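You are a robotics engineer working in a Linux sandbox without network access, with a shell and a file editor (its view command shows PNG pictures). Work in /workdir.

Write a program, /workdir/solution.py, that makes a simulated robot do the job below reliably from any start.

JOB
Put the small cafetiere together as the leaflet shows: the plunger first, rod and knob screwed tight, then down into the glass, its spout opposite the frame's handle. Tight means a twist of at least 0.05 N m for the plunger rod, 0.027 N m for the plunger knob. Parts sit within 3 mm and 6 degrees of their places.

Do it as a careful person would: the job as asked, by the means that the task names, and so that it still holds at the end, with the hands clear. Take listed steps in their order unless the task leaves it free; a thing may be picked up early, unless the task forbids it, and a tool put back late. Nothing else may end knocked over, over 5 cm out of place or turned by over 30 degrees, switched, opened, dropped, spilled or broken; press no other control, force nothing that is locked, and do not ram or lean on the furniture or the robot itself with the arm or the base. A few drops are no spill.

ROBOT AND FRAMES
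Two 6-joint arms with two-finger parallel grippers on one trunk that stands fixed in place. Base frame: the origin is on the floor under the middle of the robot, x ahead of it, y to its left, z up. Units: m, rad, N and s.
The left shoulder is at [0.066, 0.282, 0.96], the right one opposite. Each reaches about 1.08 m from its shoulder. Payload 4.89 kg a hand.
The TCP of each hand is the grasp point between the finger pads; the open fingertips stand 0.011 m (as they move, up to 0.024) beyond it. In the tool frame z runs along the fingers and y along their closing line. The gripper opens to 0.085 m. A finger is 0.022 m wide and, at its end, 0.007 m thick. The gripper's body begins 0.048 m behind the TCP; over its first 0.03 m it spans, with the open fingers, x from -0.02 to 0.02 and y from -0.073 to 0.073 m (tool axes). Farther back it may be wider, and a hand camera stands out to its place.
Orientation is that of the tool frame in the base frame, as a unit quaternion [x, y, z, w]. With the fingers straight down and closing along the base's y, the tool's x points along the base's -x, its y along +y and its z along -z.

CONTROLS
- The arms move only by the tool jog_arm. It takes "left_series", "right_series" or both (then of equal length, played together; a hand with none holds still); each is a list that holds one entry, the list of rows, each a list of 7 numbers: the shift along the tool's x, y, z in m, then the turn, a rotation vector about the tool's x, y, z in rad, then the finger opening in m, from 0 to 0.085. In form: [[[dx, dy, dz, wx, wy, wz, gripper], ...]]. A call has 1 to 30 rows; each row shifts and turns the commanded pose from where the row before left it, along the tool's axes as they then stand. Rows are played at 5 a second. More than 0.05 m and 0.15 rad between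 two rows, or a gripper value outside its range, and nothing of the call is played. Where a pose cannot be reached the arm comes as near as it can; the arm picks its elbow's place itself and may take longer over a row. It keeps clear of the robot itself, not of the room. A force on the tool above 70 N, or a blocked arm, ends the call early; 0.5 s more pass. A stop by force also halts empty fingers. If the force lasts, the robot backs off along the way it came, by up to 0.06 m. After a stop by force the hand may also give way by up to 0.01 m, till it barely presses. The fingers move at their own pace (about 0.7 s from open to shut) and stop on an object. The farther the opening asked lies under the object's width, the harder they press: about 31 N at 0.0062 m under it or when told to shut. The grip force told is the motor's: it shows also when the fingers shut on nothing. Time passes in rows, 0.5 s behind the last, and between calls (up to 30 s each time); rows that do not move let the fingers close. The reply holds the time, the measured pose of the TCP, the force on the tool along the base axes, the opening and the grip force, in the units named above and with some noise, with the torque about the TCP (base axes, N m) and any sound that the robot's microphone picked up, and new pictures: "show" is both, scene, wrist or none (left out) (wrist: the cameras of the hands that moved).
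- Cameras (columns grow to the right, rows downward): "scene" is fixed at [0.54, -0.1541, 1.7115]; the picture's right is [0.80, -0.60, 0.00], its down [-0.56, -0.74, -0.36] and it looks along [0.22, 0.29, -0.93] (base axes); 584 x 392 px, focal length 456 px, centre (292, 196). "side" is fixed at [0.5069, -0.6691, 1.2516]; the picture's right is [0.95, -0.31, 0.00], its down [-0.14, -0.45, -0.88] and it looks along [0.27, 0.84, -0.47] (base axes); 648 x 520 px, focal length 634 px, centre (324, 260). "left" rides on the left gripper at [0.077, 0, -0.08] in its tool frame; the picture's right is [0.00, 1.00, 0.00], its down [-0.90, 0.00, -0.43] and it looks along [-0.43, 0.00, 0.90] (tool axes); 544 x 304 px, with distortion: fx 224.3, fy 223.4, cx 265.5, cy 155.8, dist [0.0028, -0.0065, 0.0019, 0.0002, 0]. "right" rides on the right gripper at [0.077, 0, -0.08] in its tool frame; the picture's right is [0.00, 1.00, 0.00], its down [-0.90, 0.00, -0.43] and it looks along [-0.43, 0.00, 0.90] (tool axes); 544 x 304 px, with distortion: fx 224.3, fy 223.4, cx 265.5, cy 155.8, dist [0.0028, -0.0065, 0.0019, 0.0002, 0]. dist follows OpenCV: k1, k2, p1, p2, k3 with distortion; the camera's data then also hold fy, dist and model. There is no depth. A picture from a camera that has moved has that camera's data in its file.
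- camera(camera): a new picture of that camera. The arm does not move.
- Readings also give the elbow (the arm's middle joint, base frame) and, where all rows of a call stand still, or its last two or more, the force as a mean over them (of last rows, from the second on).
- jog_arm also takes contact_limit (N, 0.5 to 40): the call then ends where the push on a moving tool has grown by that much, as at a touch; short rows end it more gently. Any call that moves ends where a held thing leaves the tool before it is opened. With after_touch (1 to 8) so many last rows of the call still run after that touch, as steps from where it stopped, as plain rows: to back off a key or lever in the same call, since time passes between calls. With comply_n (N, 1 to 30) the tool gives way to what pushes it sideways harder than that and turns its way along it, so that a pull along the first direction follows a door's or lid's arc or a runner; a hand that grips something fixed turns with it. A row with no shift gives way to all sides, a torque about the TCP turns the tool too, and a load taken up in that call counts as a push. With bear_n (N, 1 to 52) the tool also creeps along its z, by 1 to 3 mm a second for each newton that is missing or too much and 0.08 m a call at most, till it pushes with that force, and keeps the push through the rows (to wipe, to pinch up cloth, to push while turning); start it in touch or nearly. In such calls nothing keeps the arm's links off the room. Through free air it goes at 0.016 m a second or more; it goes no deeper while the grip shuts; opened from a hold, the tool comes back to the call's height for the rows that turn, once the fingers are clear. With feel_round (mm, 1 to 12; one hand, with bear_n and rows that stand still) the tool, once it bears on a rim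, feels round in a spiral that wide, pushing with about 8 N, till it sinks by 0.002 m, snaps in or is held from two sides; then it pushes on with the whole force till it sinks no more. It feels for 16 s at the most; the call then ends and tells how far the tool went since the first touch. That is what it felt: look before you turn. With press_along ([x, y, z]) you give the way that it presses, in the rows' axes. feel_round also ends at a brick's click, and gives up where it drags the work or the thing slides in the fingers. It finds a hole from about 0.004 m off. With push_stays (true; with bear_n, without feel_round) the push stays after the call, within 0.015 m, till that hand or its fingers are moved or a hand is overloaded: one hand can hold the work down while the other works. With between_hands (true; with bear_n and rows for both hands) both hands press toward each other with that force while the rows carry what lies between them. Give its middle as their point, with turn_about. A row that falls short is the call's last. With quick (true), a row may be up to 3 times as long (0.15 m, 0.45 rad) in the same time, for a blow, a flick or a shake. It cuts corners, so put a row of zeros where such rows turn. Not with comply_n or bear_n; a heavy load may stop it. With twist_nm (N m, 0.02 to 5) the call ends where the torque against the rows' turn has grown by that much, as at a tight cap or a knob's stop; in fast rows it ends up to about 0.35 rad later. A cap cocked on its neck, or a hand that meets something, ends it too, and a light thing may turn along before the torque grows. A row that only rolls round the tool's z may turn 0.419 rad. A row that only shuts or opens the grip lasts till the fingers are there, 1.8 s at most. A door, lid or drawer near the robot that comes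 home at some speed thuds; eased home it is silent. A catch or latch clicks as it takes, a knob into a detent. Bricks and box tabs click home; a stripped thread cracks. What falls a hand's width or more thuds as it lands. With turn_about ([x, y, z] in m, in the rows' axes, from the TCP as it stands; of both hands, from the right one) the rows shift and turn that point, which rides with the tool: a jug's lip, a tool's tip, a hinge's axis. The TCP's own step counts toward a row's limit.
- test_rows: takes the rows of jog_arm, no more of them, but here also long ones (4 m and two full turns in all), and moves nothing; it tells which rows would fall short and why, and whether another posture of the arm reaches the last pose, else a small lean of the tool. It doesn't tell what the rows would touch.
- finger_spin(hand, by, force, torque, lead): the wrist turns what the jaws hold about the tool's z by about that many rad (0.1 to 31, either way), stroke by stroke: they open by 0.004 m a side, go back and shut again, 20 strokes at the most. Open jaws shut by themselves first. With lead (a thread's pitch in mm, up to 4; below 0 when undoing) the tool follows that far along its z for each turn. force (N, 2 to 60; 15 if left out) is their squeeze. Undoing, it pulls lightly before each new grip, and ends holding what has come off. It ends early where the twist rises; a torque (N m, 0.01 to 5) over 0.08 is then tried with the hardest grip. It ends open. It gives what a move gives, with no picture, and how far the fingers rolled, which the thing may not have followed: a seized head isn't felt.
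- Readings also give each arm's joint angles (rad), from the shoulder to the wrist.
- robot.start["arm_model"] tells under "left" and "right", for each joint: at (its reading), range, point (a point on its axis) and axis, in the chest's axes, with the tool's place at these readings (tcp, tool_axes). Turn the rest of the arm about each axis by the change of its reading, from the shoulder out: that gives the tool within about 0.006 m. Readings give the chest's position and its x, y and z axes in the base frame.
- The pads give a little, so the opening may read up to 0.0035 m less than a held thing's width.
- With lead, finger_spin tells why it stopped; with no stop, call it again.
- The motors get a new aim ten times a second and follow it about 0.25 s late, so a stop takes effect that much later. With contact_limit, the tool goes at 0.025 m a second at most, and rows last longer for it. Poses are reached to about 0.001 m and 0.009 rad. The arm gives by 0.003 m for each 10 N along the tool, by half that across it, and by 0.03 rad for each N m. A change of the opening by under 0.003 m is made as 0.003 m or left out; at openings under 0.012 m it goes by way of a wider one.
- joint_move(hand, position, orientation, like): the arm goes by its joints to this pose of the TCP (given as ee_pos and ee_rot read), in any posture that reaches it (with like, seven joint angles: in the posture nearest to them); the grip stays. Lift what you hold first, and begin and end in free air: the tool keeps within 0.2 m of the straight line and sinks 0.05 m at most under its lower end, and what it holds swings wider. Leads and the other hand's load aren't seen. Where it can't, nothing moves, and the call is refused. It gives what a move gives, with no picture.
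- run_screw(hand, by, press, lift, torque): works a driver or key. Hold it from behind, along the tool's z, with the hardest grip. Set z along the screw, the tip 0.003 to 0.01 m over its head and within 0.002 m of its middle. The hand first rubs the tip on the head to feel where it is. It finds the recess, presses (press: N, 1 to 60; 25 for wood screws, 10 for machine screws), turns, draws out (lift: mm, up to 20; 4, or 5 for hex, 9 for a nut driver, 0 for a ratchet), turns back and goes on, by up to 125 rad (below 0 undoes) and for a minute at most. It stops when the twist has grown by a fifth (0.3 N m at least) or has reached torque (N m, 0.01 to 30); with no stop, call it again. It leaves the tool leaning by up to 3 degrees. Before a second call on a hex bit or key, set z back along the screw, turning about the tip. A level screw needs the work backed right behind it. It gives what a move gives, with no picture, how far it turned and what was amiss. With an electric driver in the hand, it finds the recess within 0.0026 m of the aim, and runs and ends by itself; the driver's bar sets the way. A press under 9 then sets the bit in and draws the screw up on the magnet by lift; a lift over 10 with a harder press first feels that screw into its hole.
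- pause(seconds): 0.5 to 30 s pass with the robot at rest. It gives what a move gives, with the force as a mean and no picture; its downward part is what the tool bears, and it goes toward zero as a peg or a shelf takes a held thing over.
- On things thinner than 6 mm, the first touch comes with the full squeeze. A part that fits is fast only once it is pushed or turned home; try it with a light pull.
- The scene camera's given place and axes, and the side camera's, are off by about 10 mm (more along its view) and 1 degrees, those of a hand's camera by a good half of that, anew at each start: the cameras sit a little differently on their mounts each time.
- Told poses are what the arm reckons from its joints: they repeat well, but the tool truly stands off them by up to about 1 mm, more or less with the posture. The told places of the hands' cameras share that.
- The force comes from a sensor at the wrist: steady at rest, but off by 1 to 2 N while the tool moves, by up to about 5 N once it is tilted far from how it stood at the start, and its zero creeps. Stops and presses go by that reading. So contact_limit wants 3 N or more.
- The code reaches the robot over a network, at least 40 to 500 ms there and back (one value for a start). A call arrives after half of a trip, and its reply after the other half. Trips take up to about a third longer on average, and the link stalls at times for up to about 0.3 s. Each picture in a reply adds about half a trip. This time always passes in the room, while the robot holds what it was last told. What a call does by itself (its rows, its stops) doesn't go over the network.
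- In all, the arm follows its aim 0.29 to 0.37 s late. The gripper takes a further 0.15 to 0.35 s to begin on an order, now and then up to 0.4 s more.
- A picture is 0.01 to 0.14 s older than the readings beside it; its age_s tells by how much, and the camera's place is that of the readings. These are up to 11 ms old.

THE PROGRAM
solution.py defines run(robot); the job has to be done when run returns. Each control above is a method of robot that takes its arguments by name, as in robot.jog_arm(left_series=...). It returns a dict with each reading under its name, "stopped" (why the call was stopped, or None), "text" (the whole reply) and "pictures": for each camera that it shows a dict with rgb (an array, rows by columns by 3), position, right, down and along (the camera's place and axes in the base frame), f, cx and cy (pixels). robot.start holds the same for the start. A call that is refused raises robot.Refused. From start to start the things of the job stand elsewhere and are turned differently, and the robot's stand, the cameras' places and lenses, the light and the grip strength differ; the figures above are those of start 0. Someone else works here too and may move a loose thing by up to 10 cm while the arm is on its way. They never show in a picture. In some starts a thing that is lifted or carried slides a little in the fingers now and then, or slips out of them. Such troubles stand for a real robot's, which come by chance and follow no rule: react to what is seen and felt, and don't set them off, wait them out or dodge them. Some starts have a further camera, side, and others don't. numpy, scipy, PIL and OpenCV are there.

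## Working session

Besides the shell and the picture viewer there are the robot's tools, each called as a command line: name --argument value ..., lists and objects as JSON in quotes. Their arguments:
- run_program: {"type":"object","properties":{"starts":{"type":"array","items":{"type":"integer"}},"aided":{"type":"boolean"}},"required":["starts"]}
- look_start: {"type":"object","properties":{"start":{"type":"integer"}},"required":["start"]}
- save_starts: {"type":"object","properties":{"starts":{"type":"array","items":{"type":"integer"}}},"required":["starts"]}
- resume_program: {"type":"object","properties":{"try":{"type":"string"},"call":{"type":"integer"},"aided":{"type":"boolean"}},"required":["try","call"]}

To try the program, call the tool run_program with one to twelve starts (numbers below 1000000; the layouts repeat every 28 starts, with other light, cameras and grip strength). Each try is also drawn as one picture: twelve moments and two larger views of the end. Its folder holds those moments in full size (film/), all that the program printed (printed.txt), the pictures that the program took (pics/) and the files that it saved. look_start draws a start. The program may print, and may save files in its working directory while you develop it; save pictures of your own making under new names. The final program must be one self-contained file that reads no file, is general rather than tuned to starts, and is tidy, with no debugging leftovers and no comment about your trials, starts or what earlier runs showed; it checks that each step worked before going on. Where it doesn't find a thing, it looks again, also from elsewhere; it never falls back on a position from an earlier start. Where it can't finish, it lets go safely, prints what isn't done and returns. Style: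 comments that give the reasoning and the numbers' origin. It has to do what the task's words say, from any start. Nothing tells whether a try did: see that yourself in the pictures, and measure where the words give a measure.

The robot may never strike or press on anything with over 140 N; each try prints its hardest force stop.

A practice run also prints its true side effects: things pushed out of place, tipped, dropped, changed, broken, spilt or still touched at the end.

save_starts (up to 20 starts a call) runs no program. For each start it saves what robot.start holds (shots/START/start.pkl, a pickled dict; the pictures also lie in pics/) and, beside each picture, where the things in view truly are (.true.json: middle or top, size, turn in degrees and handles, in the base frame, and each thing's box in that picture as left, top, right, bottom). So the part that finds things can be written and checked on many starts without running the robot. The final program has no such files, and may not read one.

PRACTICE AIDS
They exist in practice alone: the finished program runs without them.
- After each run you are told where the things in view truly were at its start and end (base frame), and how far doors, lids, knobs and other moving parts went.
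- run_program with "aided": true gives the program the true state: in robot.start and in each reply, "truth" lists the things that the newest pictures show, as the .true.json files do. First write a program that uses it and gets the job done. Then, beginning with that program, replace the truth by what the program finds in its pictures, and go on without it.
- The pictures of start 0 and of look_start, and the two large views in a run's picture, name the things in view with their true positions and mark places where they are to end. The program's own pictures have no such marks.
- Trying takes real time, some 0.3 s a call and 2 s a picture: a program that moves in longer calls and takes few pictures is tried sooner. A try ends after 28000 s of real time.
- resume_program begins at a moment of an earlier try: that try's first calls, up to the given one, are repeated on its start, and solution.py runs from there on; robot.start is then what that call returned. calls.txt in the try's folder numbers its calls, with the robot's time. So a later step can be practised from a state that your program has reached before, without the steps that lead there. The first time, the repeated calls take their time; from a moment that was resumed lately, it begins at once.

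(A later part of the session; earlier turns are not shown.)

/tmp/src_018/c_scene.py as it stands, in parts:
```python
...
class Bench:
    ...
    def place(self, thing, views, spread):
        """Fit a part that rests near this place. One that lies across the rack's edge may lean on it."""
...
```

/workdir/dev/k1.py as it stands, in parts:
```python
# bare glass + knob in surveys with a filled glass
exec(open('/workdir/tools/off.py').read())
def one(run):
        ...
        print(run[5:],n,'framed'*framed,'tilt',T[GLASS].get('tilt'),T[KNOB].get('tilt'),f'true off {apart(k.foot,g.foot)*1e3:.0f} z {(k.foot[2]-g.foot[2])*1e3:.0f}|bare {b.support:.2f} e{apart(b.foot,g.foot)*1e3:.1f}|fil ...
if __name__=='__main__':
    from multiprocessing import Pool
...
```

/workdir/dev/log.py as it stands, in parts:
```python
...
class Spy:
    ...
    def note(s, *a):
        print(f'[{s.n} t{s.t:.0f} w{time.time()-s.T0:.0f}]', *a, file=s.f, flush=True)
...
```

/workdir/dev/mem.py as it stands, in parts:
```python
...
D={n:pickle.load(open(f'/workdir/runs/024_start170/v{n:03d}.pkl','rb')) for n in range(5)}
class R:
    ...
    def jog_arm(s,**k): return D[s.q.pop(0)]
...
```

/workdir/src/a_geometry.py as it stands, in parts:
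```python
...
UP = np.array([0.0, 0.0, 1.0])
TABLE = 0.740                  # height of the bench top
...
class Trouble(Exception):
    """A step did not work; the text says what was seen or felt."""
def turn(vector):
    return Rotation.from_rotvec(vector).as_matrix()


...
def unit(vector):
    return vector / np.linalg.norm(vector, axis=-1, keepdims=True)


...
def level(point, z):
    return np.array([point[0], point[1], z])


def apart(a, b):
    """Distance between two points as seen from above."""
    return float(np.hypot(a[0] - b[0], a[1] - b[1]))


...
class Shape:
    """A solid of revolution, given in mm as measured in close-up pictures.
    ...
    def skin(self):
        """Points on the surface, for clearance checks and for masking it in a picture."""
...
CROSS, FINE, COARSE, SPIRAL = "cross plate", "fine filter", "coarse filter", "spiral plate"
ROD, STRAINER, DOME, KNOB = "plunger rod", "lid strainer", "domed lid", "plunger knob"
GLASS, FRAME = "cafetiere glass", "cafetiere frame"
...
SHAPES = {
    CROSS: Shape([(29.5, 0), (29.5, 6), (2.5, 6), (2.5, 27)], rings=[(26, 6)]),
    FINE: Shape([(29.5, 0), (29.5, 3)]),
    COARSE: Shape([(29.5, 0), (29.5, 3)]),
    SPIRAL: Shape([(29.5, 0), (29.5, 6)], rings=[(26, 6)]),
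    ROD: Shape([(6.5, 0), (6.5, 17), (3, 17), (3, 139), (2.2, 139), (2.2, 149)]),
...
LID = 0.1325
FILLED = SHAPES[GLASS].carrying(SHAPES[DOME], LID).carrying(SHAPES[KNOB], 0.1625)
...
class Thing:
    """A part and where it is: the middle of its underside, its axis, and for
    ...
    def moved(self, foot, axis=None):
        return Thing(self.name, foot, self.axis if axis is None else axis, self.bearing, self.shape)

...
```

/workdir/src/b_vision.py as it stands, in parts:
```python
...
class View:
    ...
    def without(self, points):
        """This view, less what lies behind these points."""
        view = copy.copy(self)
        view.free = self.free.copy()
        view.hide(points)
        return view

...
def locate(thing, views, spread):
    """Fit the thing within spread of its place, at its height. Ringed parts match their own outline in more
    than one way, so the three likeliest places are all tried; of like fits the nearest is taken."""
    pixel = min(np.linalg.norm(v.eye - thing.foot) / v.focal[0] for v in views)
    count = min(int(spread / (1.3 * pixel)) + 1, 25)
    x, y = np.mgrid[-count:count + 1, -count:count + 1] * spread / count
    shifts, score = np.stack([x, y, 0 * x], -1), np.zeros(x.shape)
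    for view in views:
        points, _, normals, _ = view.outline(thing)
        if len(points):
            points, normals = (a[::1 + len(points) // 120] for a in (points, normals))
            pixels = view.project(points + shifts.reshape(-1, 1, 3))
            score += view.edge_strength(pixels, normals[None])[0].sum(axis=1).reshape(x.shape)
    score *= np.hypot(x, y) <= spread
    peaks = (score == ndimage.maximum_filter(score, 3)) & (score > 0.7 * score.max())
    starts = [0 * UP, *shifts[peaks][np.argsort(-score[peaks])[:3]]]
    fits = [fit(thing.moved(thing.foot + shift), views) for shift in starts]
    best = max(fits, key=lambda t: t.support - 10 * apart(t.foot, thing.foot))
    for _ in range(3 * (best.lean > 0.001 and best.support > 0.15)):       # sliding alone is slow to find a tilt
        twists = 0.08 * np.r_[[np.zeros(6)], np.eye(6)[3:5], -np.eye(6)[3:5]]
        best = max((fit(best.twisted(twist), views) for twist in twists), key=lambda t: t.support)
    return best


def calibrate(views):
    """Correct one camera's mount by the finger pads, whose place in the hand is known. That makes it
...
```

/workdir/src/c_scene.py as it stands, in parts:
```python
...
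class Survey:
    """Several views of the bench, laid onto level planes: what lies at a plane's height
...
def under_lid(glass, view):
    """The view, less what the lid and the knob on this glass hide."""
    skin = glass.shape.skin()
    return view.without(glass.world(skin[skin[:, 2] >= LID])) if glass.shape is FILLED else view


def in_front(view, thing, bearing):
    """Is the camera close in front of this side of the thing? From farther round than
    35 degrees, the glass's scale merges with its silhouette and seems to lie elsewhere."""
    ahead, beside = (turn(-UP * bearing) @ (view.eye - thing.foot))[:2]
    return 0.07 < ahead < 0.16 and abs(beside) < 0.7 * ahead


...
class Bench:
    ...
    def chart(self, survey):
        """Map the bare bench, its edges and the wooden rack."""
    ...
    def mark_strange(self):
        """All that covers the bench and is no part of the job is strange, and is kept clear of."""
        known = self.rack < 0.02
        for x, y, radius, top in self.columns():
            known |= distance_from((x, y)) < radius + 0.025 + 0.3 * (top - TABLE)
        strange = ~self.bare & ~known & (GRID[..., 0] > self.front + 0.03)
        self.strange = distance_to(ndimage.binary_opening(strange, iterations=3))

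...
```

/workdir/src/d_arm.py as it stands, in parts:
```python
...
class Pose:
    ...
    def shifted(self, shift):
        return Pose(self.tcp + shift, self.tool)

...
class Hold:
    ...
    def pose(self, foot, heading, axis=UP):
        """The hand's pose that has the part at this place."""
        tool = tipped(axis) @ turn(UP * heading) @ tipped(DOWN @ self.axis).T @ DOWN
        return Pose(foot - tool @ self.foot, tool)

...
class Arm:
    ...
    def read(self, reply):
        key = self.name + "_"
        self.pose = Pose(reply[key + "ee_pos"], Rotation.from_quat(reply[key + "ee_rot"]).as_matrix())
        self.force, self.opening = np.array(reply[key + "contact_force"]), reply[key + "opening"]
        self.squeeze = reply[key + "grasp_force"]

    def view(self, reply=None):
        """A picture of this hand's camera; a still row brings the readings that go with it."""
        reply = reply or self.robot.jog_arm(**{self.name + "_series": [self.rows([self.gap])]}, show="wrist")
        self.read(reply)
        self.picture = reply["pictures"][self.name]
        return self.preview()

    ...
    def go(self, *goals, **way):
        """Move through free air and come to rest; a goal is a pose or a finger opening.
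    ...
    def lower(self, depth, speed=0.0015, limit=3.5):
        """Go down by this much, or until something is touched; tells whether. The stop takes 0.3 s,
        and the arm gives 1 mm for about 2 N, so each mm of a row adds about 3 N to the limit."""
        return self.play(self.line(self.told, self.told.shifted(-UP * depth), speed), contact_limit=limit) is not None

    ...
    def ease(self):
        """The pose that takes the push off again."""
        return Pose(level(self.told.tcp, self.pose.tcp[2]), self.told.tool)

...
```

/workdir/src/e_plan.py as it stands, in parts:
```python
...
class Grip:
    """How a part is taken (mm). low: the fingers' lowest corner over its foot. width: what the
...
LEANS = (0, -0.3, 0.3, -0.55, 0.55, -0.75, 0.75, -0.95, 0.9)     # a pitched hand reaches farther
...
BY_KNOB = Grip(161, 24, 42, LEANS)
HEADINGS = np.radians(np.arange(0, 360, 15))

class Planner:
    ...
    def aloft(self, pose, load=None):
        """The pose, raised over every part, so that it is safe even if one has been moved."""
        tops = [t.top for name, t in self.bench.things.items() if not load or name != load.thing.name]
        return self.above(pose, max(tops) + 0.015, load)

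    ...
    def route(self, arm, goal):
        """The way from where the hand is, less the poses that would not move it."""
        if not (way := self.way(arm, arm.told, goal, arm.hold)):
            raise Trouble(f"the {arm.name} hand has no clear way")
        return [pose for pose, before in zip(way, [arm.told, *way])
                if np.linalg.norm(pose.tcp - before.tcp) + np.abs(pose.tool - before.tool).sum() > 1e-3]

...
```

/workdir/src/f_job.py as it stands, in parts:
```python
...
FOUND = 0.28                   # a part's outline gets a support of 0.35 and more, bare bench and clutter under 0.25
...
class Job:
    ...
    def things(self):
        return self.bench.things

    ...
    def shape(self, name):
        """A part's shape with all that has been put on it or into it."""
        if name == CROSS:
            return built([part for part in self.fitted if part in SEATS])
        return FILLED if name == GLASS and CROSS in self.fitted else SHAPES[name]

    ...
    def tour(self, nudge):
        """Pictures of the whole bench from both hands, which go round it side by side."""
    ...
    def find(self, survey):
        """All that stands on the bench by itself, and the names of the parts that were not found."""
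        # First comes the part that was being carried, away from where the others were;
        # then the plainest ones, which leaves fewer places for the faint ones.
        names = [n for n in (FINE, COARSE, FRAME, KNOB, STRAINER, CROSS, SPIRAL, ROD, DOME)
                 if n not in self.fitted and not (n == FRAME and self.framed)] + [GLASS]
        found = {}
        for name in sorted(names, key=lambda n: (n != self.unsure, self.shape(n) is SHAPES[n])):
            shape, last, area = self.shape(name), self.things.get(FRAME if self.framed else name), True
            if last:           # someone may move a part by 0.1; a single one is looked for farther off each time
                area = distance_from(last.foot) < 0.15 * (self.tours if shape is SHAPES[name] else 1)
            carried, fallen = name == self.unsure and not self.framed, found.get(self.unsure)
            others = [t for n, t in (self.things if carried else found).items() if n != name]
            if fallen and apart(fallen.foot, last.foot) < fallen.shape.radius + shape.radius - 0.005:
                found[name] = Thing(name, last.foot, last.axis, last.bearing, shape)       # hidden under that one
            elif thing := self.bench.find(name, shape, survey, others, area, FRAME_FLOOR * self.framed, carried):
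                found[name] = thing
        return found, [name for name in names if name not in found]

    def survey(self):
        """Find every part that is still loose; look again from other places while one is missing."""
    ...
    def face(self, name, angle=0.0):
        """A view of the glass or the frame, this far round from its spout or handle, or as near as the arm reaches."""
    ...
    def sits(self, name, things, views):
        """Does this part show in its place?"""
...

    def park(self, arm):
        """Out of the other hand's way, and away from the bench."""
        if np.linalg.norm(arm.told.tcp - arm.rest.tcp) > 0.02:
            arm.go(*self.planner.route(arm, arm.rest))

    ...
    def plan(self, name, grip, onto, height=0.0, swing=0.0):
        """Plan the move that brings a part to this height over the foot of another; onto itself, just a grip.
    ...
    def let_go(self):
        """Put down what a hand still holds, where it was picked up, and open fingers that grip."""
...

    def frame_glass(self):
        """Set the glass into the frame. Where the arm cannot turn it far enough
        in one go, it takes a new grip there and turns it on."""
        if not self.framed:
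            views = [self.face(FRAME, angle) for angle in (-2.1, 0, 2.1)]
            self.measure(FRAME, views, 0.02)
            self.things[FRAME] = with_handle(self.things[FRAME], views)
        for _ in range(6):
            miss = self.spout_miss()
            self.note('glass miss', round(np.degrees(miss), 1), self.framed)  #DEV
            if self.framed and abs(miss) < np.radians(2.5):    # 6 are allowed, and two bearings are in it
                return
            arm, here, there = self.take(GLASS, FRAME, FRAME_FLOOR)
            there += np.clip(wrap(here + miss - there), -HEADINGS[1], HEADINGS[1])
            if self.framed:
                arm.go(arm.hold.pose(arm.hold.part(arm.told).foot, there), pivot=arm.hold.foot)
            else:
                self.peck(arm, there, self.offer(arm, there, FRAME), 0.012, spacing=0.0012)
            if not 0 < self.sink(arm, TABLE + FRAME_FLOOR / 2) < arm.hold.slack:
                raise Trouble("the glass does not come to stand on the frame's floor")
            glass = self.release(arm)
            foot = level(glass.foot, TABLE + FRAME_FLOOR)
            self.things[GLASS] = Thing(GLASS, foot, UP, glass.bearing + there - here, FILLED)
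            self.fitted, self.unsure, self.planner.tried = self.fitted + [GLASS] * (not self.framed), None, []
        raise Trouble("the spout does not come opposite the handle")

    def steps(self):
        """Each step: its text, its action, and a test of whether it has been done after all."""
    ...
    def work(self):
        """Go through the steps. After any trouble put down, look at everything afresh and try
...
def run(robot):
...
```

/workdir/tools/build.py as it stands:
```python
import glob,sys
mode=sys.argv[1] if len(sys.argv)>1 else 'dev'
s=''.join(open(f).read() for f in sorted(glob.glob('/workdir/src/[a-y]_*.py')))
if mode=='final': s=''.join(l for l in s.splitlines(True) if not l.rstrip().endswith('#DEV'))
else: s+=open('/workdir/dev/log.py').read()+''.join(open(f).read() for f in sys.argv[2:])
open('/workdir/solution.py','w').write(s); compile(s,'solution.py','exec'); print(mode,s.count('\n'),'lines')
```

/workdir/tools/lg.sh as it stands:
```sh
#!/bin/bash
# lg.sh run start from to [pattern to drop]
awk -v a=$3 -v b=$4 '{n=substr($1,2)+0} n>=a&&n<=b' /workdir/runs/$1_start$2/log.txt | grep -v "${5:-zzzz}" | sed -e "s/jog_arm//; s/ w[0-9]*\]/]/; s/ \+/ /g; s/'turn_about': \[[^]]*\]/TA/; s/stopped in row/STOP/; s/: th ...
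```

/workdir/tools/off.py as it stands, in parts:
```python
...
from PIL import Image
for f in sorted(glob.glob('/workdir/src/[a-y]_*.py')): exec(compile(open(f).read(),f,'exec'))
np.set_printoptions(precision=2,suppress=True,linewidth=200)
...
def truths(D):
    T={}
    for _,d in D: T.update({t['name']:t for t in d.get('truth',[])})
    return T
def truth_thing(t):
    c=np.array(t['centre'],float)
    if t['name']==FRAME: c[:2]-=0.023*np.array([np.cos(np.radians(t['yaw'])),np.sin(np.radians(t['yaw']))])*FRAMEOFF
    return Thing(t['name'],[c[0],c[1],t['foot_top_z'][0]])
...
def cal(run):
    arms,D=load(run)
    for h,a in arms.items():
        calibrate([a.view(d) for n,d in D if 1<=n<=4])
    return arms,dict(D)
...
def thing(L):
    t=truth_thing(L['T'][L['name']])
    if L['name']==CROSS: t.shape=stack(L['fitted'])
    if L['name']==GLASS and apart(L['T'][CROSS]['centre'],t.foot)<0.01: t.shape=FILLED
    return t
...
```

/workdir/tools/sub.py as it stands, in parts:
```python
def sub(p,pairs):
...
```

```bash
cd /workdir && cat > dev/k2.py <<'E'
exec(open('/workdir/tools/off.py').read().replace("exec(compile(open(f).read(),f,'exec'))","exec(compile(open(f).read().replace('t.support - 10 * apart','t.support - 0.2 / max(spread, 0.02) ** (1 if spread <= 0.02 else 0) * apart'),f,'exec'))"))
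CASES={'020_start104':[376,401],'023_start160':[348,352,356],'023_start163':[384,388,392],'027_start209':[382,386,412],'024_start165':[350],'024_start166':[376],'024_start169':[398],'024_start170':[354],'024_start171':[357],'024_start173':[354],'024_start174':[334]}
def one(run):
    ns=CASES[run]; run='runs/'+run
    arms,D=cal(run)
    for n in ns:
        T=truths([(k,d) for k,d in D.items() if k<=n])
        views=[arms[h].view(D[k]) for h in arms for k in range(n-3,n+1)]
        g=truth_thing(T[GLASS]); k=truth_thing(T[KNOB])
        start=level(g.foot+[0.012,-0.014,0],TABLE); out=''
        for r in (0,36,55):
            zone=start+Shape([(r+.1,125),(r+.1,150),(r*.6+.1,190)]).skin()
            vs=[v.without(zone) if r else v for v in views]
            for sh in (SHAPES[GLASS],FILLED):
                b=locate(Thing(GLASS,start,shape=sh),vs,0.04); out+=f'|{b.support:.2f} e{apart(b.foot,g.foot)*1e3:4.1f}'
        kn=max((locate(Thing(KNOB,start+z*UP),views,0.045) for z in (0.1625,0.17)),key=lambda t:t.support)
        print(run[5:],n,f'off {apart(k.foot,g.foot)*1e3:2.0f}',out,f'|knob {kn.support:.2f} e{apart(kn.foot,k.foot)*1e3:.1f}',flush=True)
if __name__=='__main__':
    from multiprocessing import Pool
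    Pool(2).map(one,list(CASES),1)
E
OMP_NUM_THREADS=1 timeout 550 python dev/k2.py
```

```text
020_start104 376 off  1 |0.27 e 0.7|0.43 e 0.8|0.27 e 1.7|0.39 e 1.4|0.28 e 1.0|0.32 e 0.6 |knob 0.52 e1.7
023_start160 348 off 57 |0.19 e 1.1|0.17 e 1.6|0.22 e 0.4|0.23 e 0.3|0.22 e 0.4|0.27 e 0.7 |knob 0.22 e36.5
020_start104 401 off  1 |0.29 e 0.9|0.40 e 0.2|0.30 e 1.6|0.35 e 1.5|0.30 e 0.9|0.32 e 0.1 |knob 0.53 e0.7
023_start160 352 off 57 |0.19 e 0.8|0.17 e 1.5|0.24 e 1.3|0.25 e 1.3|0.24 e 1.5|0.31 e 1.5 |knob 0.21 e36.7
023_start160 356 off 57 |0.21 e 0.8|0.17 e 1.3|0.25 e 0.9|0.25 e 0.8|0.24 e 0.6|0.31 e 0.5 |knob 0.19 e33.5
023_start163 384 off 68 |0.33 e 0.6|0.30 e 0.5|0.36 e 0.6|0.38 e 0.5|0.39 e 0.6|0.45 e 0.5 |knob 0.36 e37.6
023_start163 388 off 68 |0.32 e 0.5|0.34 e 0.3|0.33 e 0.5|0.36 e 0.5|0.33 e 0.4|0.39 e 0.6 |knob 0.00 e54.7
023_start163 392 off 68 |0.32 e 2.3|0.30 e 1.6|0.34 e 2.1|0.35 e 1.8|0.36 e 2.4|0.41 e 2.1 |knob 0.50 e45.0
027_start209 382 off 22 |0.24 e 1.3|0.18 e 1.4|0.27 e 1.3|0.28 e 1.5|0.31 e 1.6|0.40 e 1.7 |knob 0.33 e1.4
027_start209 386 off 22 |0.23 e 0.6|0.18 e 2.1|0.26 e 1.9|0.26 e 2.0|0.29 e 2.1|0.38 e 2.1 |knob 0.38 e1.3
024_start165 350 off  0 |0.31 e 0.6|0.46 e 0.8|0.35 e 1.0|0.48 e 0.8|0.35 e 0.6|0.45 e 0.5 |knob 0.57 e1.4
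027_start209 412 off 22 |0.27 e 0.8|0.19 e 2.3|0.30 e 1.9|0.29 e 2.0|0.31 e 1.9|0.38 e 1.9 |knob 0.33 e1.0
024_start166 376 off  0 |0.24 e 0.6|0.43 e 1.8|0.30 e 1.1|0.37 e 0.9|0.29 e10.9|0.36 e 1.1 |knob 0.34 e2.2
024_start169 398 off  0 |0.32 e 0.2|0.44 e 1.7|0.35 e 0.2|0.44 e 0.4|0.33 e 0.2|0.42 e 0.3 |knob 0.60 e0.8
024_start170 354 off  1 |0.24 e 0.5|0.34 e 1.9|0.27 e 0.5|0.36 e 1.4|0.26 e 0.6|0.30 e 2.5 |knob 0.40 e1.1
024_start171 357 off  1 |0.28 e 2.4|0.42 e 1.9|0.32 e 3.3|0.42 e 2.4|0.34 e 2.4|0.40 e 2.4 |knob 0.50 e1.8
024_start173 354 off  1 |0.31 e 1.6|0.44 e 1.2|0.32 e 0.9|0.46 e 0.8|0.34 e 1.0|0.45 e 1.5 |knob 0.41 e1.2
024_start174 334 off  1 |0.26 e 1.5|0.37 e 2.1|0.27 e12.9|0.34 e 2.2|0.35 e12.6|0.37 e12.0 |knob 0.34 e2.7
```

```bash
cd /workdir && cat tools/sub.py && cat dev/e7.py | head -40 && cat runs/027_start209/calls.txt | sed -n 372,380p | cut -c1-200; ls runs/027_start209 | grep -v pkl
```

```text
def sub(p,pairs):
    s=open(p).read()
    for a,b in pairs:
        if isinstance(a,tuple):
            i=s.index(a[0]); j=s.index(a[1],i) if a[1] else len(s); s=s[:i]+b+s[j:]
        else:
            assert s.count(a)==1,(p,a,s.count(a)); s=s.replace(a,b)
    open(p,'w').write(s)

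def run(robot):
    spy = Spy(robot); job = Job(spy); P = job.planner
    try:
        job.survey(); name = FINE if int(spy.start['pictures']['left']['rgb'].sum()) % 2 else COARSE
        t = job.things[name]
        for spot in P.free_spots(t):
            if move := P.transfer(t, DISC, Thing(name, spot + 0.012 * UP)): break
        arm, hold, _, there = move; job.lift(move, DISC); job.put_down(arm, hold.pose(spot + 0.006 * UP, there))
        job.things[name] = Thing(name, spot); job.draw_back(arm, name); assert spy.truth[name]['centre'][2] < 0.745
        for feel, up, under in [(0, 0, 3), (0, 0, 2), (1, 0, 3), (1, 1.5, 3), (1, 0, 7), (1, 1.5, 2), (1, 1.5, 4), (1, 0.5, 2.6), (0, 0, 4), (1, 3, 3)]:
            t = job.things[name]; arm, hold, heading, _ = P.transfer(t, DISC, t); arm.gap = 0.065 if feel else 0.069
            t = hold.thing = job.visit(arm, name, lambda t: hold.pose(t.foot, heading, t.axis)); pose = hold.pose(t.foot, heading)
            arm.lower(arm.told.tcp[2] - pose.tcp[2] - 0.004, speed=0.005, limit=7); arm.told = arm.pose
            arm.go(pose.shifted(0.002 * UP * feel)); zero = arm.force[2]; touch = None
            if feel:
                touch = arm.lower(0.007, speed=0.001), round((arm.pose.tcp[2] - fingertip(arm.opening) - TABLE) * 1e3, 1), round(arm.force[2] - zero, 1)
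                arm.go(arm.told.shifted(up * 0.001 * UP))
            z0, f0 = arm.pose.tcp[2], arm.force[2] - zero
            arm.play([0.0588 - under / 1000]); arm.play([arm.gap] * 2)
            a = round((z0 - fingertip(0.0588) - TABLE) * 1e3, 1), round(f0, 1), '->', round((arm.pose.tcp[2] - fingertip(0.0588) - TABLE) * 1e3, 1), round(arm.force[2] - zero, 1), arm.opening, arm.squeeze
            top = arm.told.shifted(0.02 * UP); s = arm.play(arm.line(arm.told, top, 0.01) + [top]); arm.view(); T = spy.truth[name]
            b = bool(s), arm.opening, arm.squeeze, 'overlap', round((T['foot_top_z'][1] - arm.pose.tcp[2] + fingertip(0.0588)) * 1e3, 1), T.get('tilt')
            spy.note('TRIAL', arm.name[0], round(np.arcsin(-hold.axis[0]), 2), (feel, up, under), touch, *a, '|', *b)
            arm.told = arm.pose; arm.lower(0.018, speed=0.003); arm.go(arm.ease(), 0.069)
            arm.go(arm.told.shifted(0.05 * UP)); job.look(arm, name, 0.02)
    except Exception:
        spy.note(traceback.format_exc()); print('CRASH', traceback.format_exc().splitlines()[-1])
372 911.2 s jog_arm
373 912.5 s jog_arm
374 914.5 s jog_arm
375 917.1 s jog_arm
376 922.0 s jog_arm
377 924.0 s jog_arm
378 927.9 s jog_arm
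379 931.7 s jog_arm
380 934.7 s jog_arm
calls.txt
film
film.png
log.txt
pics
printed.txt
solution.py
```

```bash
cd /workdir && python - <<'E'
exec(open('tools/sub.py').read())
sub('src/b_vision.py',[("key=lambda t: t.support - 10 * apart(t.foot, thing.foot))","key=lambda t: t.support - 0.2 * apart(t.foot, thing.foot) / max(spread, 0.02))")])
sub('src/c_scene.py',[('''def in_front(view''','''def by_its_wall(glass, views):
    """The filled glass near its place, told by what shows under the lid: that may lie askew after a fall."""
    return locate(glass, [under_lid(glass, view) for view in views], 0.04)


def in_front(view''')])
sub('src/f_job.py',[('''                found[name] = thing
        return found,''','''                found[name] = thing
            elif shape is last.shape is FILLED and (thing := by_its_wall(last, survey.views)).support > 0.75 * FOUND:
                found[name] = thing
        return found,'''.replace('shape is last.shape is FILLED','last and last.shape is FILLED')),
('''    def frame_glass(self):
''','''    def right_plunger(self):
        """When the glass has slipped, the plunger may stand cocked in it, with the strainer's skirt on the rim.
        Take the knob as it leans, lift it off the lids and swing it upright, so that they drop into place."""
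        view = self.face(GLASS)
        glass = self.things[GLASS] = by_its_wall(self.things[GLASS], [view])
        knob = locate(Thing(KNOB, glass.foot + 0.1665 * UP), [view], 0.04)
        self.note('right', round(glass.support, 2), self.err(glass), round(knob.support, 2), self.err(knob), (knob.foot - glass.foot) * 1e3, round(locate(Thing(DOME, glass.foot + LID * UP), [view], 0.003).support, 2))  #DEV
        if self.sits(CROSS, self.things, [view]) or min(glass.support, knob.support) < 0.75 * FOUND:
            return
        arm, hold, heading, _ = self.plan(GLASS, OVER_LID, GLASS)
        self.park(next(other for other in self.arms if other is not arm))
        arm.gap = OVER_LID.wide
        leaning = hold.pose(glass.foot, heading, unit(knob.foot - glass.foot))
        arm.go(*self.planner.route(arm, self.planner.aloft(leaning)))
        arm.go(leaning, OVER_LID.shut, speed=0.01)
        # The skirt has 3 mm of play in the mouth; going round by that much makes up for the errors.
        upright = hold.pose(glass.foot + 0.008 * UP, heading)
        circle = [upright.shifted(0.003 * turn(UP * angle)[:, 0]) for angle in HEADINGS[::4]]
        arm.go(leaning.shifted(0.008 * UP), upright, *circle, upright, speed=0.004)
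        arm.lower(0.014)
        arm.go(arm.ease(), OVER_LID.wide)
        raise Trouble("the plunger stood cocked in the glass")

    def frame_glass(self):
'''),
('''        if not self.framed:
            views = [self.face(FRAME''','''        if self.tours and not self.framed:
            self.right_plunger()
        if not self.framed:
            views = [self.face(FRAME''')])
sub('src/e_plan.py',[("HEADINGS = np","OVER_LID = Grip(168, 24, 42, LEANS)    # the knob again, over the foot of the filled glass\nHEADINGS = np")])
E
cat > dev/r1.py <<'E'

# resume after a glass slip: memory from the truth, then the job's own last step as a retry
def run(robot):
    spy = Spy(robot); job = Job(spy)
    try:
        job.fitted = [FINE, COARSE, SPIRAL, ROD, STRAINER, DOME, KNOB, CROSS]
        for arm in job.arms: arm.go(arm.told.shifted(UP * max(1.0 - arm.told.tcp[2], 0.001)))
        for arm in job.arms: arm.go(arm.rest)
        left, right = job.tour((0, 0)); calibrate(left), calibrate(right); job.bench.chart(Survey(left + right)); T = spy.truth
        for n in (GLASS, FRAME):
            c = np.array(T[n]['centre'], float); a = np.radians(T[n]['yaw'])
            c[:2] -= 0.023 * (n == FRAME) * np.array([np.cos(a), np.sin(a)]) + 0.011 * (n == GLASS)
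            job.things[n] = Thing(n, level(c, TABLE), bearing=a + np.pi * (n == GLASS), shape=job.shape(n))
        job.bench.mark_strange(); job.unsure = GLASS; job.tours = 0
        spy.note('STATE', *[(n, T[n]['centre'], T[n].get('tilt')) for n in (GLASS, KNOB, DOME, STRAINER, CROSS)])
        step = job.steps()[-1]; first = [1]
        def act():
            if first: first.pop(); raise Trouble('resumed')
            spy.note('STATE', *[(n, T[n]['centre'], T[n].get('tilt')) for n in (GLASS, KNOB, DOME, STRAINER, CROSS)])
            step[1]()
        job.steps = lambda: [(step[0], act, step[2])]
        print(job.work()); job.let_go()
        for arm in job.arms: job.park(arm)
    except Exception:
        spy.note(traceback.format_exc()); print('CRASH', traceback.format_exc().splitlines()[-1])
E
python tools/build.py dev dev/r1.py
```

```text
dev 1970 lines
```

resume_program --try "027_start209" --call 377 --aided true

```text
start 209: the program crashed; ended at 924 s after 0 calls; force stops 0; side effects: none; picture: runs/030_start209/film.png
truly, at the start (base frame, m): cafetiere frame middle [0.937, 0.488, 0.785], turned -153.0 degrees; cafetiere glass middle [0.8, 0.174, 0.805], turned -7.0 degrees; cross plate middle [0.893, 0.176, 0.753], turned 6.0 degrees; fine filter middle [0.847, -0.02, 0.769], turned 85.0 degrees; coarse filter middle [0.84, -0.102, 0.769], turned 85.0 degrees; spiral plate middle [0.854, 0.062, 0.771], turned 85.0 degrees; lid strainer middle [0.919, 0.279, 0.752], turned 53.0 degrees; domed lid middle [1.009, 0.085, 0.752], turned -36.0 degrees; plunger rod middle [0.92, -0.112, 0.818], turned 85.0 degrees; plunger knob middle [0.773, 0.441, 0.751], turned -135.0 degrees
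truly, at the end (base frame, m): cafetiere frame middle [0.937, 0.488, 0.785], turned -153.0 degrees; cafetiere glass middle [0.785, 0.181, 0.805], turned -6.0 degrees; cross plate middle [0.786, 0.181, 0.767], turned -107.0 degrees; fine filter middle [0.785, 0.18, 0.761], turned 110.0 degrees; coarse filter middle [0.786, 0.18, 0.764], turned 143.0 degrees; spiral plate middle [0.786, 0.181, 0.768], turned 98.0 degrees; lid strainer middle [0.802, 0.178, 0.884], turned -135.0 degrees; domed lid middle [0.804, 0.179, 0.898], turned 150.0 degrees; plunger rod middle [0.797, 0.179, 0.845], turned 153.0 degrees; plunger knob middle [0.807, 0.178, 0.921], turned 35.0 degrees; drying rack middle [0.885, -0.023, 0.758], turned -95.0 degrees; leaflet middle [1.211, 0.295, 0.873], turned -92.0 degrees
Traceback (most recent call last):
  File "solution.py", line 1949, in run
    spy = Spy(robot); job = Job(spy)
                            ~~~^^^^^
  File "solution.py", line 1246, in __init__
    self.arms = [Arm(robot, "left"), Arm(robot, "right")]
                 ~~~^^^^^^^^^^^^^^^
  File "solution.py", line 888, in __init__
    picture = robot.start["pictures"][name]
              ~~~~~~~~~~~~~~~~~~~~~~~^^^^^^
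KeyError: 'left'
```

```bash
cd /workdir && python - <<'E'
exec(open('tools/sub.py').read())
sub('dev/r1.py',[("    spy = Spy(robot); job = Job(spy)\n","    spy = Spy(robot); z = [[[0.0] * 6 + [0.085]]]; spy.start = {**robot.start, **spy.jog_arm(left_series=z, right_series=z, show='wrist')}; job = Job(spy)\n")])
E
python tools/build.py dev dev/r1.py
```

```text
dev 1970 lines
```

resume_program --try "027_start209" --call 377 --aided true

```text
start 209: the program ran to its end; ended at 1191 s after 89 calls; force stops 0; side effects: none; picture: runs/031_start209/film.png
truly, at the start (base frame, m): cafetiere frame middle [0.937, 0.488, 0.785], turned -153.0 degrees; cafetiere glass middle [0.8, 0.174, 0.805], turned -7.0 degrees; cross plate middle [0.893, 0.176, 0.753], turned 6.0 degrees; fine filter middle [0.847, -0.02, 0.769], turned 85.0 degrees; coarse filter middle [0.84, -0.102, 0.769], turned 85.0 degrees; spiral plate middle [0.854, 0.062, 0.771], turned 85.0 degrees; lid strainer middle [0.919, 0.279, 0.752], turned 53.0 degrees; domed lid middle [1.009, 0.085, 0.752], turned -36.0 degrees; plunger rod middle [0.92, -0.112, 0.818], turned 85.0 degrees; plunger knob middle [0.773, 0.441, 0.751], turned -135.0 degrees
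truly, at the end (base frame, m): cafetiere frame middle [0.937, 0.489, 0.785], turned -152.0 degrees; cafetiere glass middle [0.956, 0.5, 0.813], turned -152.0 degrees; cross plate middle [0.957, 0.499, 0.765], turned 98.0 degrees; fine filter middle [0.957, 0.5, 0.759], turned -45.0 degrees; coarse filter middle [0.956, 0.5, 0.762], turned -11.0 degrees; spiral plate middle [0.957, 0.499, 0.767], turned -56.0 degrees; lid strainer middle [0.957, 0.499, 0.878], turned 71.0 degrees; domed lid middle [0.957, 0.499, 0.892], turned -4.0 degrees; plunger rod middle [0.957, 0.499, 0.844], turned -2.0 degrees; plunger knob middle [0.957, 0.499, 0.921], turned -120.0 degrees
Could not yet set the glass into the frame, spout opposite the handle: resumed.
Could not yet set the glass into the frame, spout opposite the handle: the plunger stood cocked in the glass.
[]
```

```bash
cd /workdir && W=260 tools/lg.sh 031 209 10 45 "PIC" | head -60
```

```text
[10 t953] l n11 p[0.4304, 0.3298, 1.0797] F[1.5, 0.6, 0.2] Tz0.01 op0.0404 g0 
[11 t957] r n15 p[0.4299, -0.4597, 1.0797] F[-0.2, 0.4, -0.8] Tz-0.01 op0.0404 g0 
[12 t961] PIC l n14 p[0.6995, 0.3503, 0.9994] F[1.0, 0.1, 0.7] Tz0.0 op0.0852 g0 r n14 p[0.6983, -0.019, 0.9987] F[-0.2, 0.3, -0.8] Tz-0.01 op0.0852 g0 q7 0.384 
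[13 t964] PIC l n8 p[0.6995, 0.1497, 1.0004] F[0.9, 0.7, 0.3] Tz0.0 op0.0604 g0 r n8 p[0.6995, -0.2495, 0.9998] F[-0.2, 1.2, -0.8] Tz-0.03 op0.0604 g0 q7 0.059 
[14 t967] PIC l n7 p[0.8494, 0.1502, 1.0] F[0.8, 0.3, 0.4] Tz-0.01 op0.0204 g0 r n7 p[0.8494, -0.2496, 0.9999] F[-0.4, 1.0, -0.6] Tz-0.04 op0.0204 g0 q7 0.047 
[15 t970] PIC l n8 p[0.8496, 0.3499, 0.9996] F[1.1, 0.2, -0.1] Tz-0.01 op0.0404 g0 r n8 p[0.8091, -0.0193, 0.9995] F[-0.3, 0.5, -0.4] Tz-0.01 op0.0404 g0 q7 0.335 
[15 t970] survey [] cafetiereg[-1.2 -1.3 0. ]0.32 cafetieref[-2.4 -1.3 0. ]0.21
[15 t970] bearings glass 174.0 true 174.0 [-1.2 -1.3 0. ] frame 207.7 true 207.0 [-2.2 -1. 0. ]
[15 t970] STEP set the glass into the frame, spout opposite the handle
[15 t970] STATE ('glass', [0.785, 0.181, 0.805], 0) ('knob', [0.807, 0.178, 0.921], 8) ('domed lid', [0.804, 0.179, 0.898], 5) ('lid strainer', [0.802, 0.178, 0.884], 5) ('cross plate', [0.786, 0.181, 0.767], 8)
[16 t980] r n15 p[0.4298, -0.4602, 1.0809] F[-0.4, 1.1, -0.1] Tz-0.02 op0.0404 g0 
[17 t982] l n6 p[0.7432, 0.1831, 0.9639] F[1.1, 0.6, 0.2] Tz-0.01 op0.0404 g0 
[18 t983] PIC l n1 p[0.7434, 0.1833, 0.9638] F[1.0, 0.7, 0.6] Tz0.0 op0.0404 g0 
[18 t983] right 0.45 [0. 0.3 0. ] 0.53 [ 1.6 -1. -0.5] [ 23.58078974 -4.32761298 166.5 ] 0.1
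[19 t985] l n3 p[0.812, 0.1772, 0.9655] F[0.9, 0.9, 0.5] Tz0.02 op0.0432 g0 
[20 t989] l n6 p[0.8122, 0.1761, 0.9306] F[0.5, 1.1, 0.3] Tz0.03 op0.0244 g38 
[21 t995] l n25 p[0.7854, 0.1811, 0.9396] F[1.2, -0.3, -0.6] Tz-0.03 op0.0244 g38 
[22 t998] {CL: 3.5} l n10 p[0.7854, 0.1812, 0.9258] F[1.0, 0.1, -0.2] Tz0.01 op0.0244 g38 
[23 t1000] l n3 p[0.7854, 0.1812, 0.9258] F[0.5, 0.6, 0.8] Tz0.02 op0.042 g0 
[23 t1000] TROUBLE the stood cocked in the glass
[24 t1004] l n12 p[0.43, 0.3292, 1.0812] F[1.6, 0.2, 0.1] Tz0.01 op0.042 g0 
[25 t1007] PIC l n14 p[0.7002, 0.3505, 1.0008] F[1.0, 0.7, 0.3] Tz-0.02 op0.0852 g0 r n14 p[0.6992, -0.0187, 0.9994] F[-0.4, 0.4, -0.3] Tz0.01 op0.0852 g0 q7 0.374 
[26 t1010] PIC l n8 p[0.7007, 0.1497, 1.0015] F[0.9, 0.7, 0.6] Tz-0.02 op0.06 g0 r n8 p[0.6997, -0.2495, 0.9996] F[-0.1, 1.3, -0.6] Tz-0.01 op0.06 g0 q7 0.058 
[27 t1013] PIC l n7 p[0.8494, 0.1503, 1.0014] F[1.2, 0.2, 0.2] Tz-0.01 op0.02 g0 r n7 p[0.849, -0.2484, 0.9993] F[-0.4, 0.5, 0.2] Tz-0.01 op0.02 g0 q7 0.049 
[28 t1016] PIC l n8 p[0.8504, 0.35, 1.0013] F[0.4, 0.4, 0.1] Tz-0.02 op0.04 g0 r n8 p[0.8087, -0.0182, 0.9993] F[-0.4, 0.4, -0.2] Tz0.0 op0.04 g0 q7 0.335 
[28 t1016] survey [] cafetiereg[ 0. -0.2 0. ]0.38 cafetieref[-2.3 -1.9 0. ]0.23
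[28 t1016] bearings glass 174.0 true 180.0 [ 0. -0.2 0. ] frame 207.2 true 207.0 [-1.7 -1.8 0. ]
[28 t1016] STEP set the glass into the frame, spout opposite the handle
[28 t1016] STATE ('glass', [0.782, 0.18, 0.805], 0) ('knob', [0.782, 0.18, 0.913], 0) ('domed lid', [0.782, 0.18, 0.884], 0) ('lid strainer', [0.782, 0.18, 0.87], 0) ('cross plate', [0.782, 0.18, 0.757], 0)
[29 t1026] r n15 p[0.4298, -0.4598, 1.0796] F[0.0, 0.3, -1.2] Tz-0.03 op0.04 g0 
[30 t1029] l n6 p[0.7424, 0.1841, 0.9654] F[0.8, 0.0, 0.4] Tz0.0 op0.04 g0 
[31 t1030] PIC l n1 p[0.7424, 0.1842, 0.9654] F[0.8, 0.3, 0.4] Tz-0.01 op0.04 g0 
[31 t1030] right 0.51 [0.4 0.1 0. ] 0.26 [-4.2 -0.4 4.5] [ -4.62313038 -0.46954367 166.5 ] 0.43
[32 t1034] l n13 p[0.905, 0.5285, 0.9624] F[1.1, 0.3, 0.6] Tz0.01 op0.04 g0 
[33 t1035] PIC l n1 p[0.9051, 0.5285, 0.9624] F[0.9, 0.6, 0.4] Tz0.01 op0.04 g0 
[34 t1040] l n19 p[0.9083, 0.4781, 0.9643] F[0.9, 0.3, 0.3] Tz0.01 op0.04 g0 
[35 t1041] PIC l n1 p[0.9083, 0.478, 0.9643] F[1.0, 0.0, 0.2] Tz0.02 op0.04 g0 
[36 t1046] l n17 p[0.9088, 0.4699, 0.9643] F[0.9, 0.5, 0.5] Tz-0.01 op0.04 g0 
[37 t1047] PIC l n1 p[0.9089, 0.4699, 0.9642] F[1.2, 0.6, 0.1] Tz0.0 op0.04 g0 
[37 t1047] look frame moved [1.7 1.8 0. ] sup 0.41 share 0.92 err [-0. 0.1 0. ]
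[38 t1053] l n21 p[0.7425, 0.1839, 0.9626] F[1.2, 0.4, 0.3] Tz-0.02 op0.04 g0 
[39 t1054] PIC l n1 p[0.7425, 0.184, 0.9626] F[1.0, 0.7, 0.4] Tz-0.01 op0.04 g0 
[39 t1054] look glass moved [-0.2 -0. 0. ] sup 0.47 share 0.86 err [0.2 0.1 0. ]
[39 t1054] refine glass 180.3 6.3
[39 t1054] bearings glass 180.3 true 180.0 [0.2 0.1 0. ] frame 208.3 true 207.0 [-0.9 1.2 0. ]
[39 t1054] glass miss -152.0 False
[39 t1054] take glass left pitch 0.95 [240. 60.]
[40 t1060] l n20 p[0.7989, 0.2095, 0.9722] F[-0.5, 3.9, 1.9] Tz0.3 op0.0852 g0 
[41 t1061] PIC l n1 p[0.799, 0.2094, 0.9725] F[-0.3, 3.9, 1.9] Tz0.27 op0.0852 g0 
[41 t1061] look glass moved [-0.2 -0.4 0. ] sup 0.38 share 0.75 err [-0. -0.4 0. ]
[42 t1063] l n4 p[0.7989, 0.2093, 0.9727] F[-0.7, 4.0, 1.6] Tz0.29 op0.0852 g0 
[43 t1065] PIC l n1 p[0.7989, 0.2094, 0.9726] F[-0.7, 3.9, 1.4] Tz0.29 op0.0852 g0 
[43 t1065] look glass moved [-0.2 -0.1 0. ] sup 0.38 share 0.75 err [-0. -0.1 0. ]
[44 t1066] l n3 p[0.7841, 0.183, 0.9725] F[-0.2, 4.3, 1.5] Tz0.26 op0.0852 g0 
[45 t1073] {CL: 7} l n26 p[0.7841, 0.1823, 0.8479] F[-0.6, 4.2, 1.7] Tz0.32 op0.0852 g0 
```

```bash
cd /workdir && python - <<'E'
exec(open('tools/sub.py').read())
sub('src/f_job.py',[(("    def right_plunger(self):","    def frame_glass(self):"),'''    def right_plunger(self):
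        """When the glass has slipped, the plunger may stand cocked in it, with the strainer's skirt on the rim.
        Take the knob as it leans, lift it off the lids and swing it upright, so that they drop into place."""
        for _ in range(4):
            view = self.face(GLASS)
            glass = by_its_wall(self.things[GLASS], [view])
            knob = locate(Thing(KNOB, glass.foot + 0.1665 * UP), [view], 0.04)     # the lids hold it up by 4 mm
            self.note('right', round(glass.support, 2), self.err(glass), round(knob.support, 2), self.err(knob), ((knob.foot - glass.foot) * 1e3).round(1), round(locate(Thing(DOME, glass.foot + LID * UP), [view], 0.003).support, 2))  #DEV
            if self.sits(CROSS, {GLASS: glass}, [view]):
                return
            if min(glass.support, knob.support) < 0.75 * FOUND:
                raise Trouble("the plunger's knob is not over the glass")
            self.things[GLASS] = glass
            arm, hold, heading, _ = self.plan(GLASS, OVER_LID, GLASS)
            self.park(self.other(arm))
            leaning, arm.gap = hold.pose(glass.foot, heading, unit(knob.foot - glass.foot)), OVER_LID.wide
            arm.go(*self.planner.route(arm, self.planner.aloft(leaning)))
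            if arm.lower(arm.told.tcp[2] - leaning.tcp[2], speed=0.005, limit=7):
                raise Trouble("the hand met something on its way down to the plunger's knob")
            # The skirt has 3 mm of play in the mouth; going round by that much makes up for the errors.
            upright = hold.pose(glass.foot + 0.008 * UP, heading)
            circle = [upright.shifted(0.003 * turn(UP * angle)[:, 0]) for angle in HEADINGS[::4]]
            arm.go(OVER_LID.shut)
            arm.go(leaning.shifted(0.008 * UP), upright, *circle, upright, speed=0.004)
            arm.lower(0.014)
            arm.go(arm.ease(), OVER_LID.wide)
        raise Trouble("the plunger stays cocked in the glass")

'''),
("        self.park(next(other for other in self.arms if other is not arm))\n","        self.park(self.other(arm))\n"),
('''    def park(self, arm):''','''    def other(self, arm):
        return self.arms[arm is self.arms[0]]

    def park(self, arm):''')])
E
sed -n '/def grasp/,/zero = arm.force/p' src/f_job.py
cat > dev/r2.py <<'E'

# stress test: cock the plunger on purpose, then survey and right it
def run(robot):
    spy = Spy(robot); z = [[[0.0] * 6 + [0.085]]]; spy.start = {**robot.start, **spy.jog_arm(left_series=z, right_series=z, show='wrist')}; job = Job(spy)
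    rng = np.random.default_rng(int(time.time())); T = spy.truth
    def state():
        return f"off {apart(T[KNOB]['centre'], T[GLASS]['centre']) * 1e3:.0f} knob z {T[KNOB]['centre'][2]} tilt {T[KNOB].get('tilt')} dome z {T[DOME]['centre'][2]} glass {T[GLASS]['centre'][:2]} t{T[GLASS].get('tilt')}"
    try:
        job.fitted = [FINE, COARSE, SPIRAL, ROD, STRAINER, DOME, KNOB, CROSS]
        for arm in job.arms: arm.go(arm.told.shifted(UP * max(1.0 - arm.told.tcp[2], 0.001)))
        for arm in job.arms: arm.go(arm.rest)
        left, right = job.tour((0, 0)); calibrate(left), calibrate(right); job.bench.chart(Survey(left + right))
        for n in (GLASS, FRAME):
            c = np.array(T[n]['centre'], float); a = np.radians(T[n]['yaw'])
            c[:2] -= 0.023 * (n == FRAME) * np.array([np.cos(a), np.sin(a)]) + 0.011 * (n == GLASS)
            job.things[n] = Thing(n, level(c, TABLE), bearing=a + np.pi * (n == GLASS), shape=job.shape(n))
        job.bench.mark_strange()
        for k in range(TRIALS):
            job.unsure = GLASS; job.tours = 0; job.planner.tried = []
            for tries in range(3):
                try:
                    if k < 3 or tries: job.survey()
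                    else: job.face(GLASS)
                    before = state(); n0 = spy.n; job.right_plunger(); spy.note('TRIAL', k, before, '->', state(), 'calls', spy.n - n0); break
                except Trouble as e: spy.note('TRIAL', k, 'trouble', e, state()); job.let_go()
            else: break
            glass = job.things[GLASS] = job.things[GLASS].moved(level(np.array(T[GLASS]['centre']), TABLE))
            if k == TRIALS - 1: break
            arm, hold, heading, _ = job.plan(GLASS, Grip(165, 24, 42, LEANS), GLASS); job.park(job.other(arm)); arm.gap = 0.042
            arm.go(*job.planner.route(arm, hold.pose(glass.foot, heading)), 0.0)
            tilt = np.radians(rng.uniform(6, 11)); axis = turn(UP * rng.uniform(0, 6.3)) @ (np.sin(tilt), 0, np.cos(tilt))
            arm.go(hold.pose(glass.foot + 0.098 * UP, heading), speed=0.02)
            arm.go(hold.pose(glass.foot + 0.098 * UP - 0.004 * level(axis, 0), heading, axis), speed=0.004)
            arm.go(hold.pose(glass.foot + 0.08 * UP, heading, axis), speed=0.004)
            arm.go(hold.pose(glass.foot + 0.012 * UP, heading, unit(UP + (axis - UP) * rng.uniform(0.4, 1))), speed=0.006)
            arm.go(0.042); arm.go(arm.told.shifted(0.05 * UP))
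        for arm in job.arms: job.park(arm)
    except Exception:
        spy.note(traceback.format_exc()); print('CRASH', traceback.format_exc().splitlines()[-1])
TRIALS = 10
E
python tools/build.py dev dev/r2.py
```

```text
    def grasp(self, arm, hold, heading, grip):
        """Look at the part, go down round it and shut the fingers. Returns the force sensor's zero there."""
        name, arm.gap = hold.thing.name, grip.wide
        self.planner.tried.append((name, arm, heading))
        thing = hold.thing = self.visit(arm, name, lambda t: hold.pose(t.foot, heading, t.axis))
        pose = hold.pose(thing.foot, heading, thing.axis)
        if arm.lower(arm.told.tcp[2] - pose.tcp[2] - 0.002, speed=0.005, limit=7):
            raise Trouble(f"the fingers met something on their way down to the {name}")
        arm.told = arm.pose
        arm.go(pose)
        zero = arm.force[2]
dev 1993 lines
```

resume_program --try "027_start209" --call 377 --aided true

```text
start 209: the program ran to its end; ended at 1423 s after 190 calls; force stops 0; side effects: none; picture: runs/032_start209/film.png
truly, at the start (base frame, m): cafetiere frame middle [0.937, 0.488, 0.785], turned -153.0 degrees; cafetiere glass middle [0.8, 0.174, 0.805], turned -7.0 degrees; cross plate middle [0.893, 0.176, 0.753], turned 6.0 degrees; fine filter middle [0.847, -0.02, 0.769], turned 85.0 degrees; coarse filter middle [0.84, -0.102, 0.769], turned 85.0 degrees; spiral plate middle [0.854, 0.062, 0.771], turned 85.0 degrees; lid strainer middle [0.919, 0.279, 0.752], turned 53.0 degrees; domed lid middle [1.009, 0.085, 0.752], turned -36.0 degrees; plunger rod middle [0.92, -0.112, 0.818], turned 85.0 degrees; plunger knob middle [0.773, 0.441, 0.751], turned -135.0 degrees
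truly, at the end (base frame, m): cafetiere frame middle [0.937, 0.488, 0.785], turned -153.0 degrees; cafetiere glass middle [0.774, 0.172, 0.805], turned 17.0 degrees; cross plate middle [0.775, 0.173, 0.757], turned -103.0 degrees; fine filter middle [0.775, 0.172, 0.751], turned 114.0 degrees; coarse filter middle [0.775, 0.172, 0.754], turned 148.0 degrees; spiral plate middle [0.775, 0.173, 0.759], turned 102.0 degrees; lid strainer middle [0.774, 0.173, 0.87], turned -128.0 degrees; domed lid middle [0.774, 0.173, 0.884], turned 151.0 degrees; plunger rod middle [0.775, 0.173, 0.836], turned 157.0 degrees; plunger knob middle [0.775, 0.173, 0.913], turned 39.0 degrees
```

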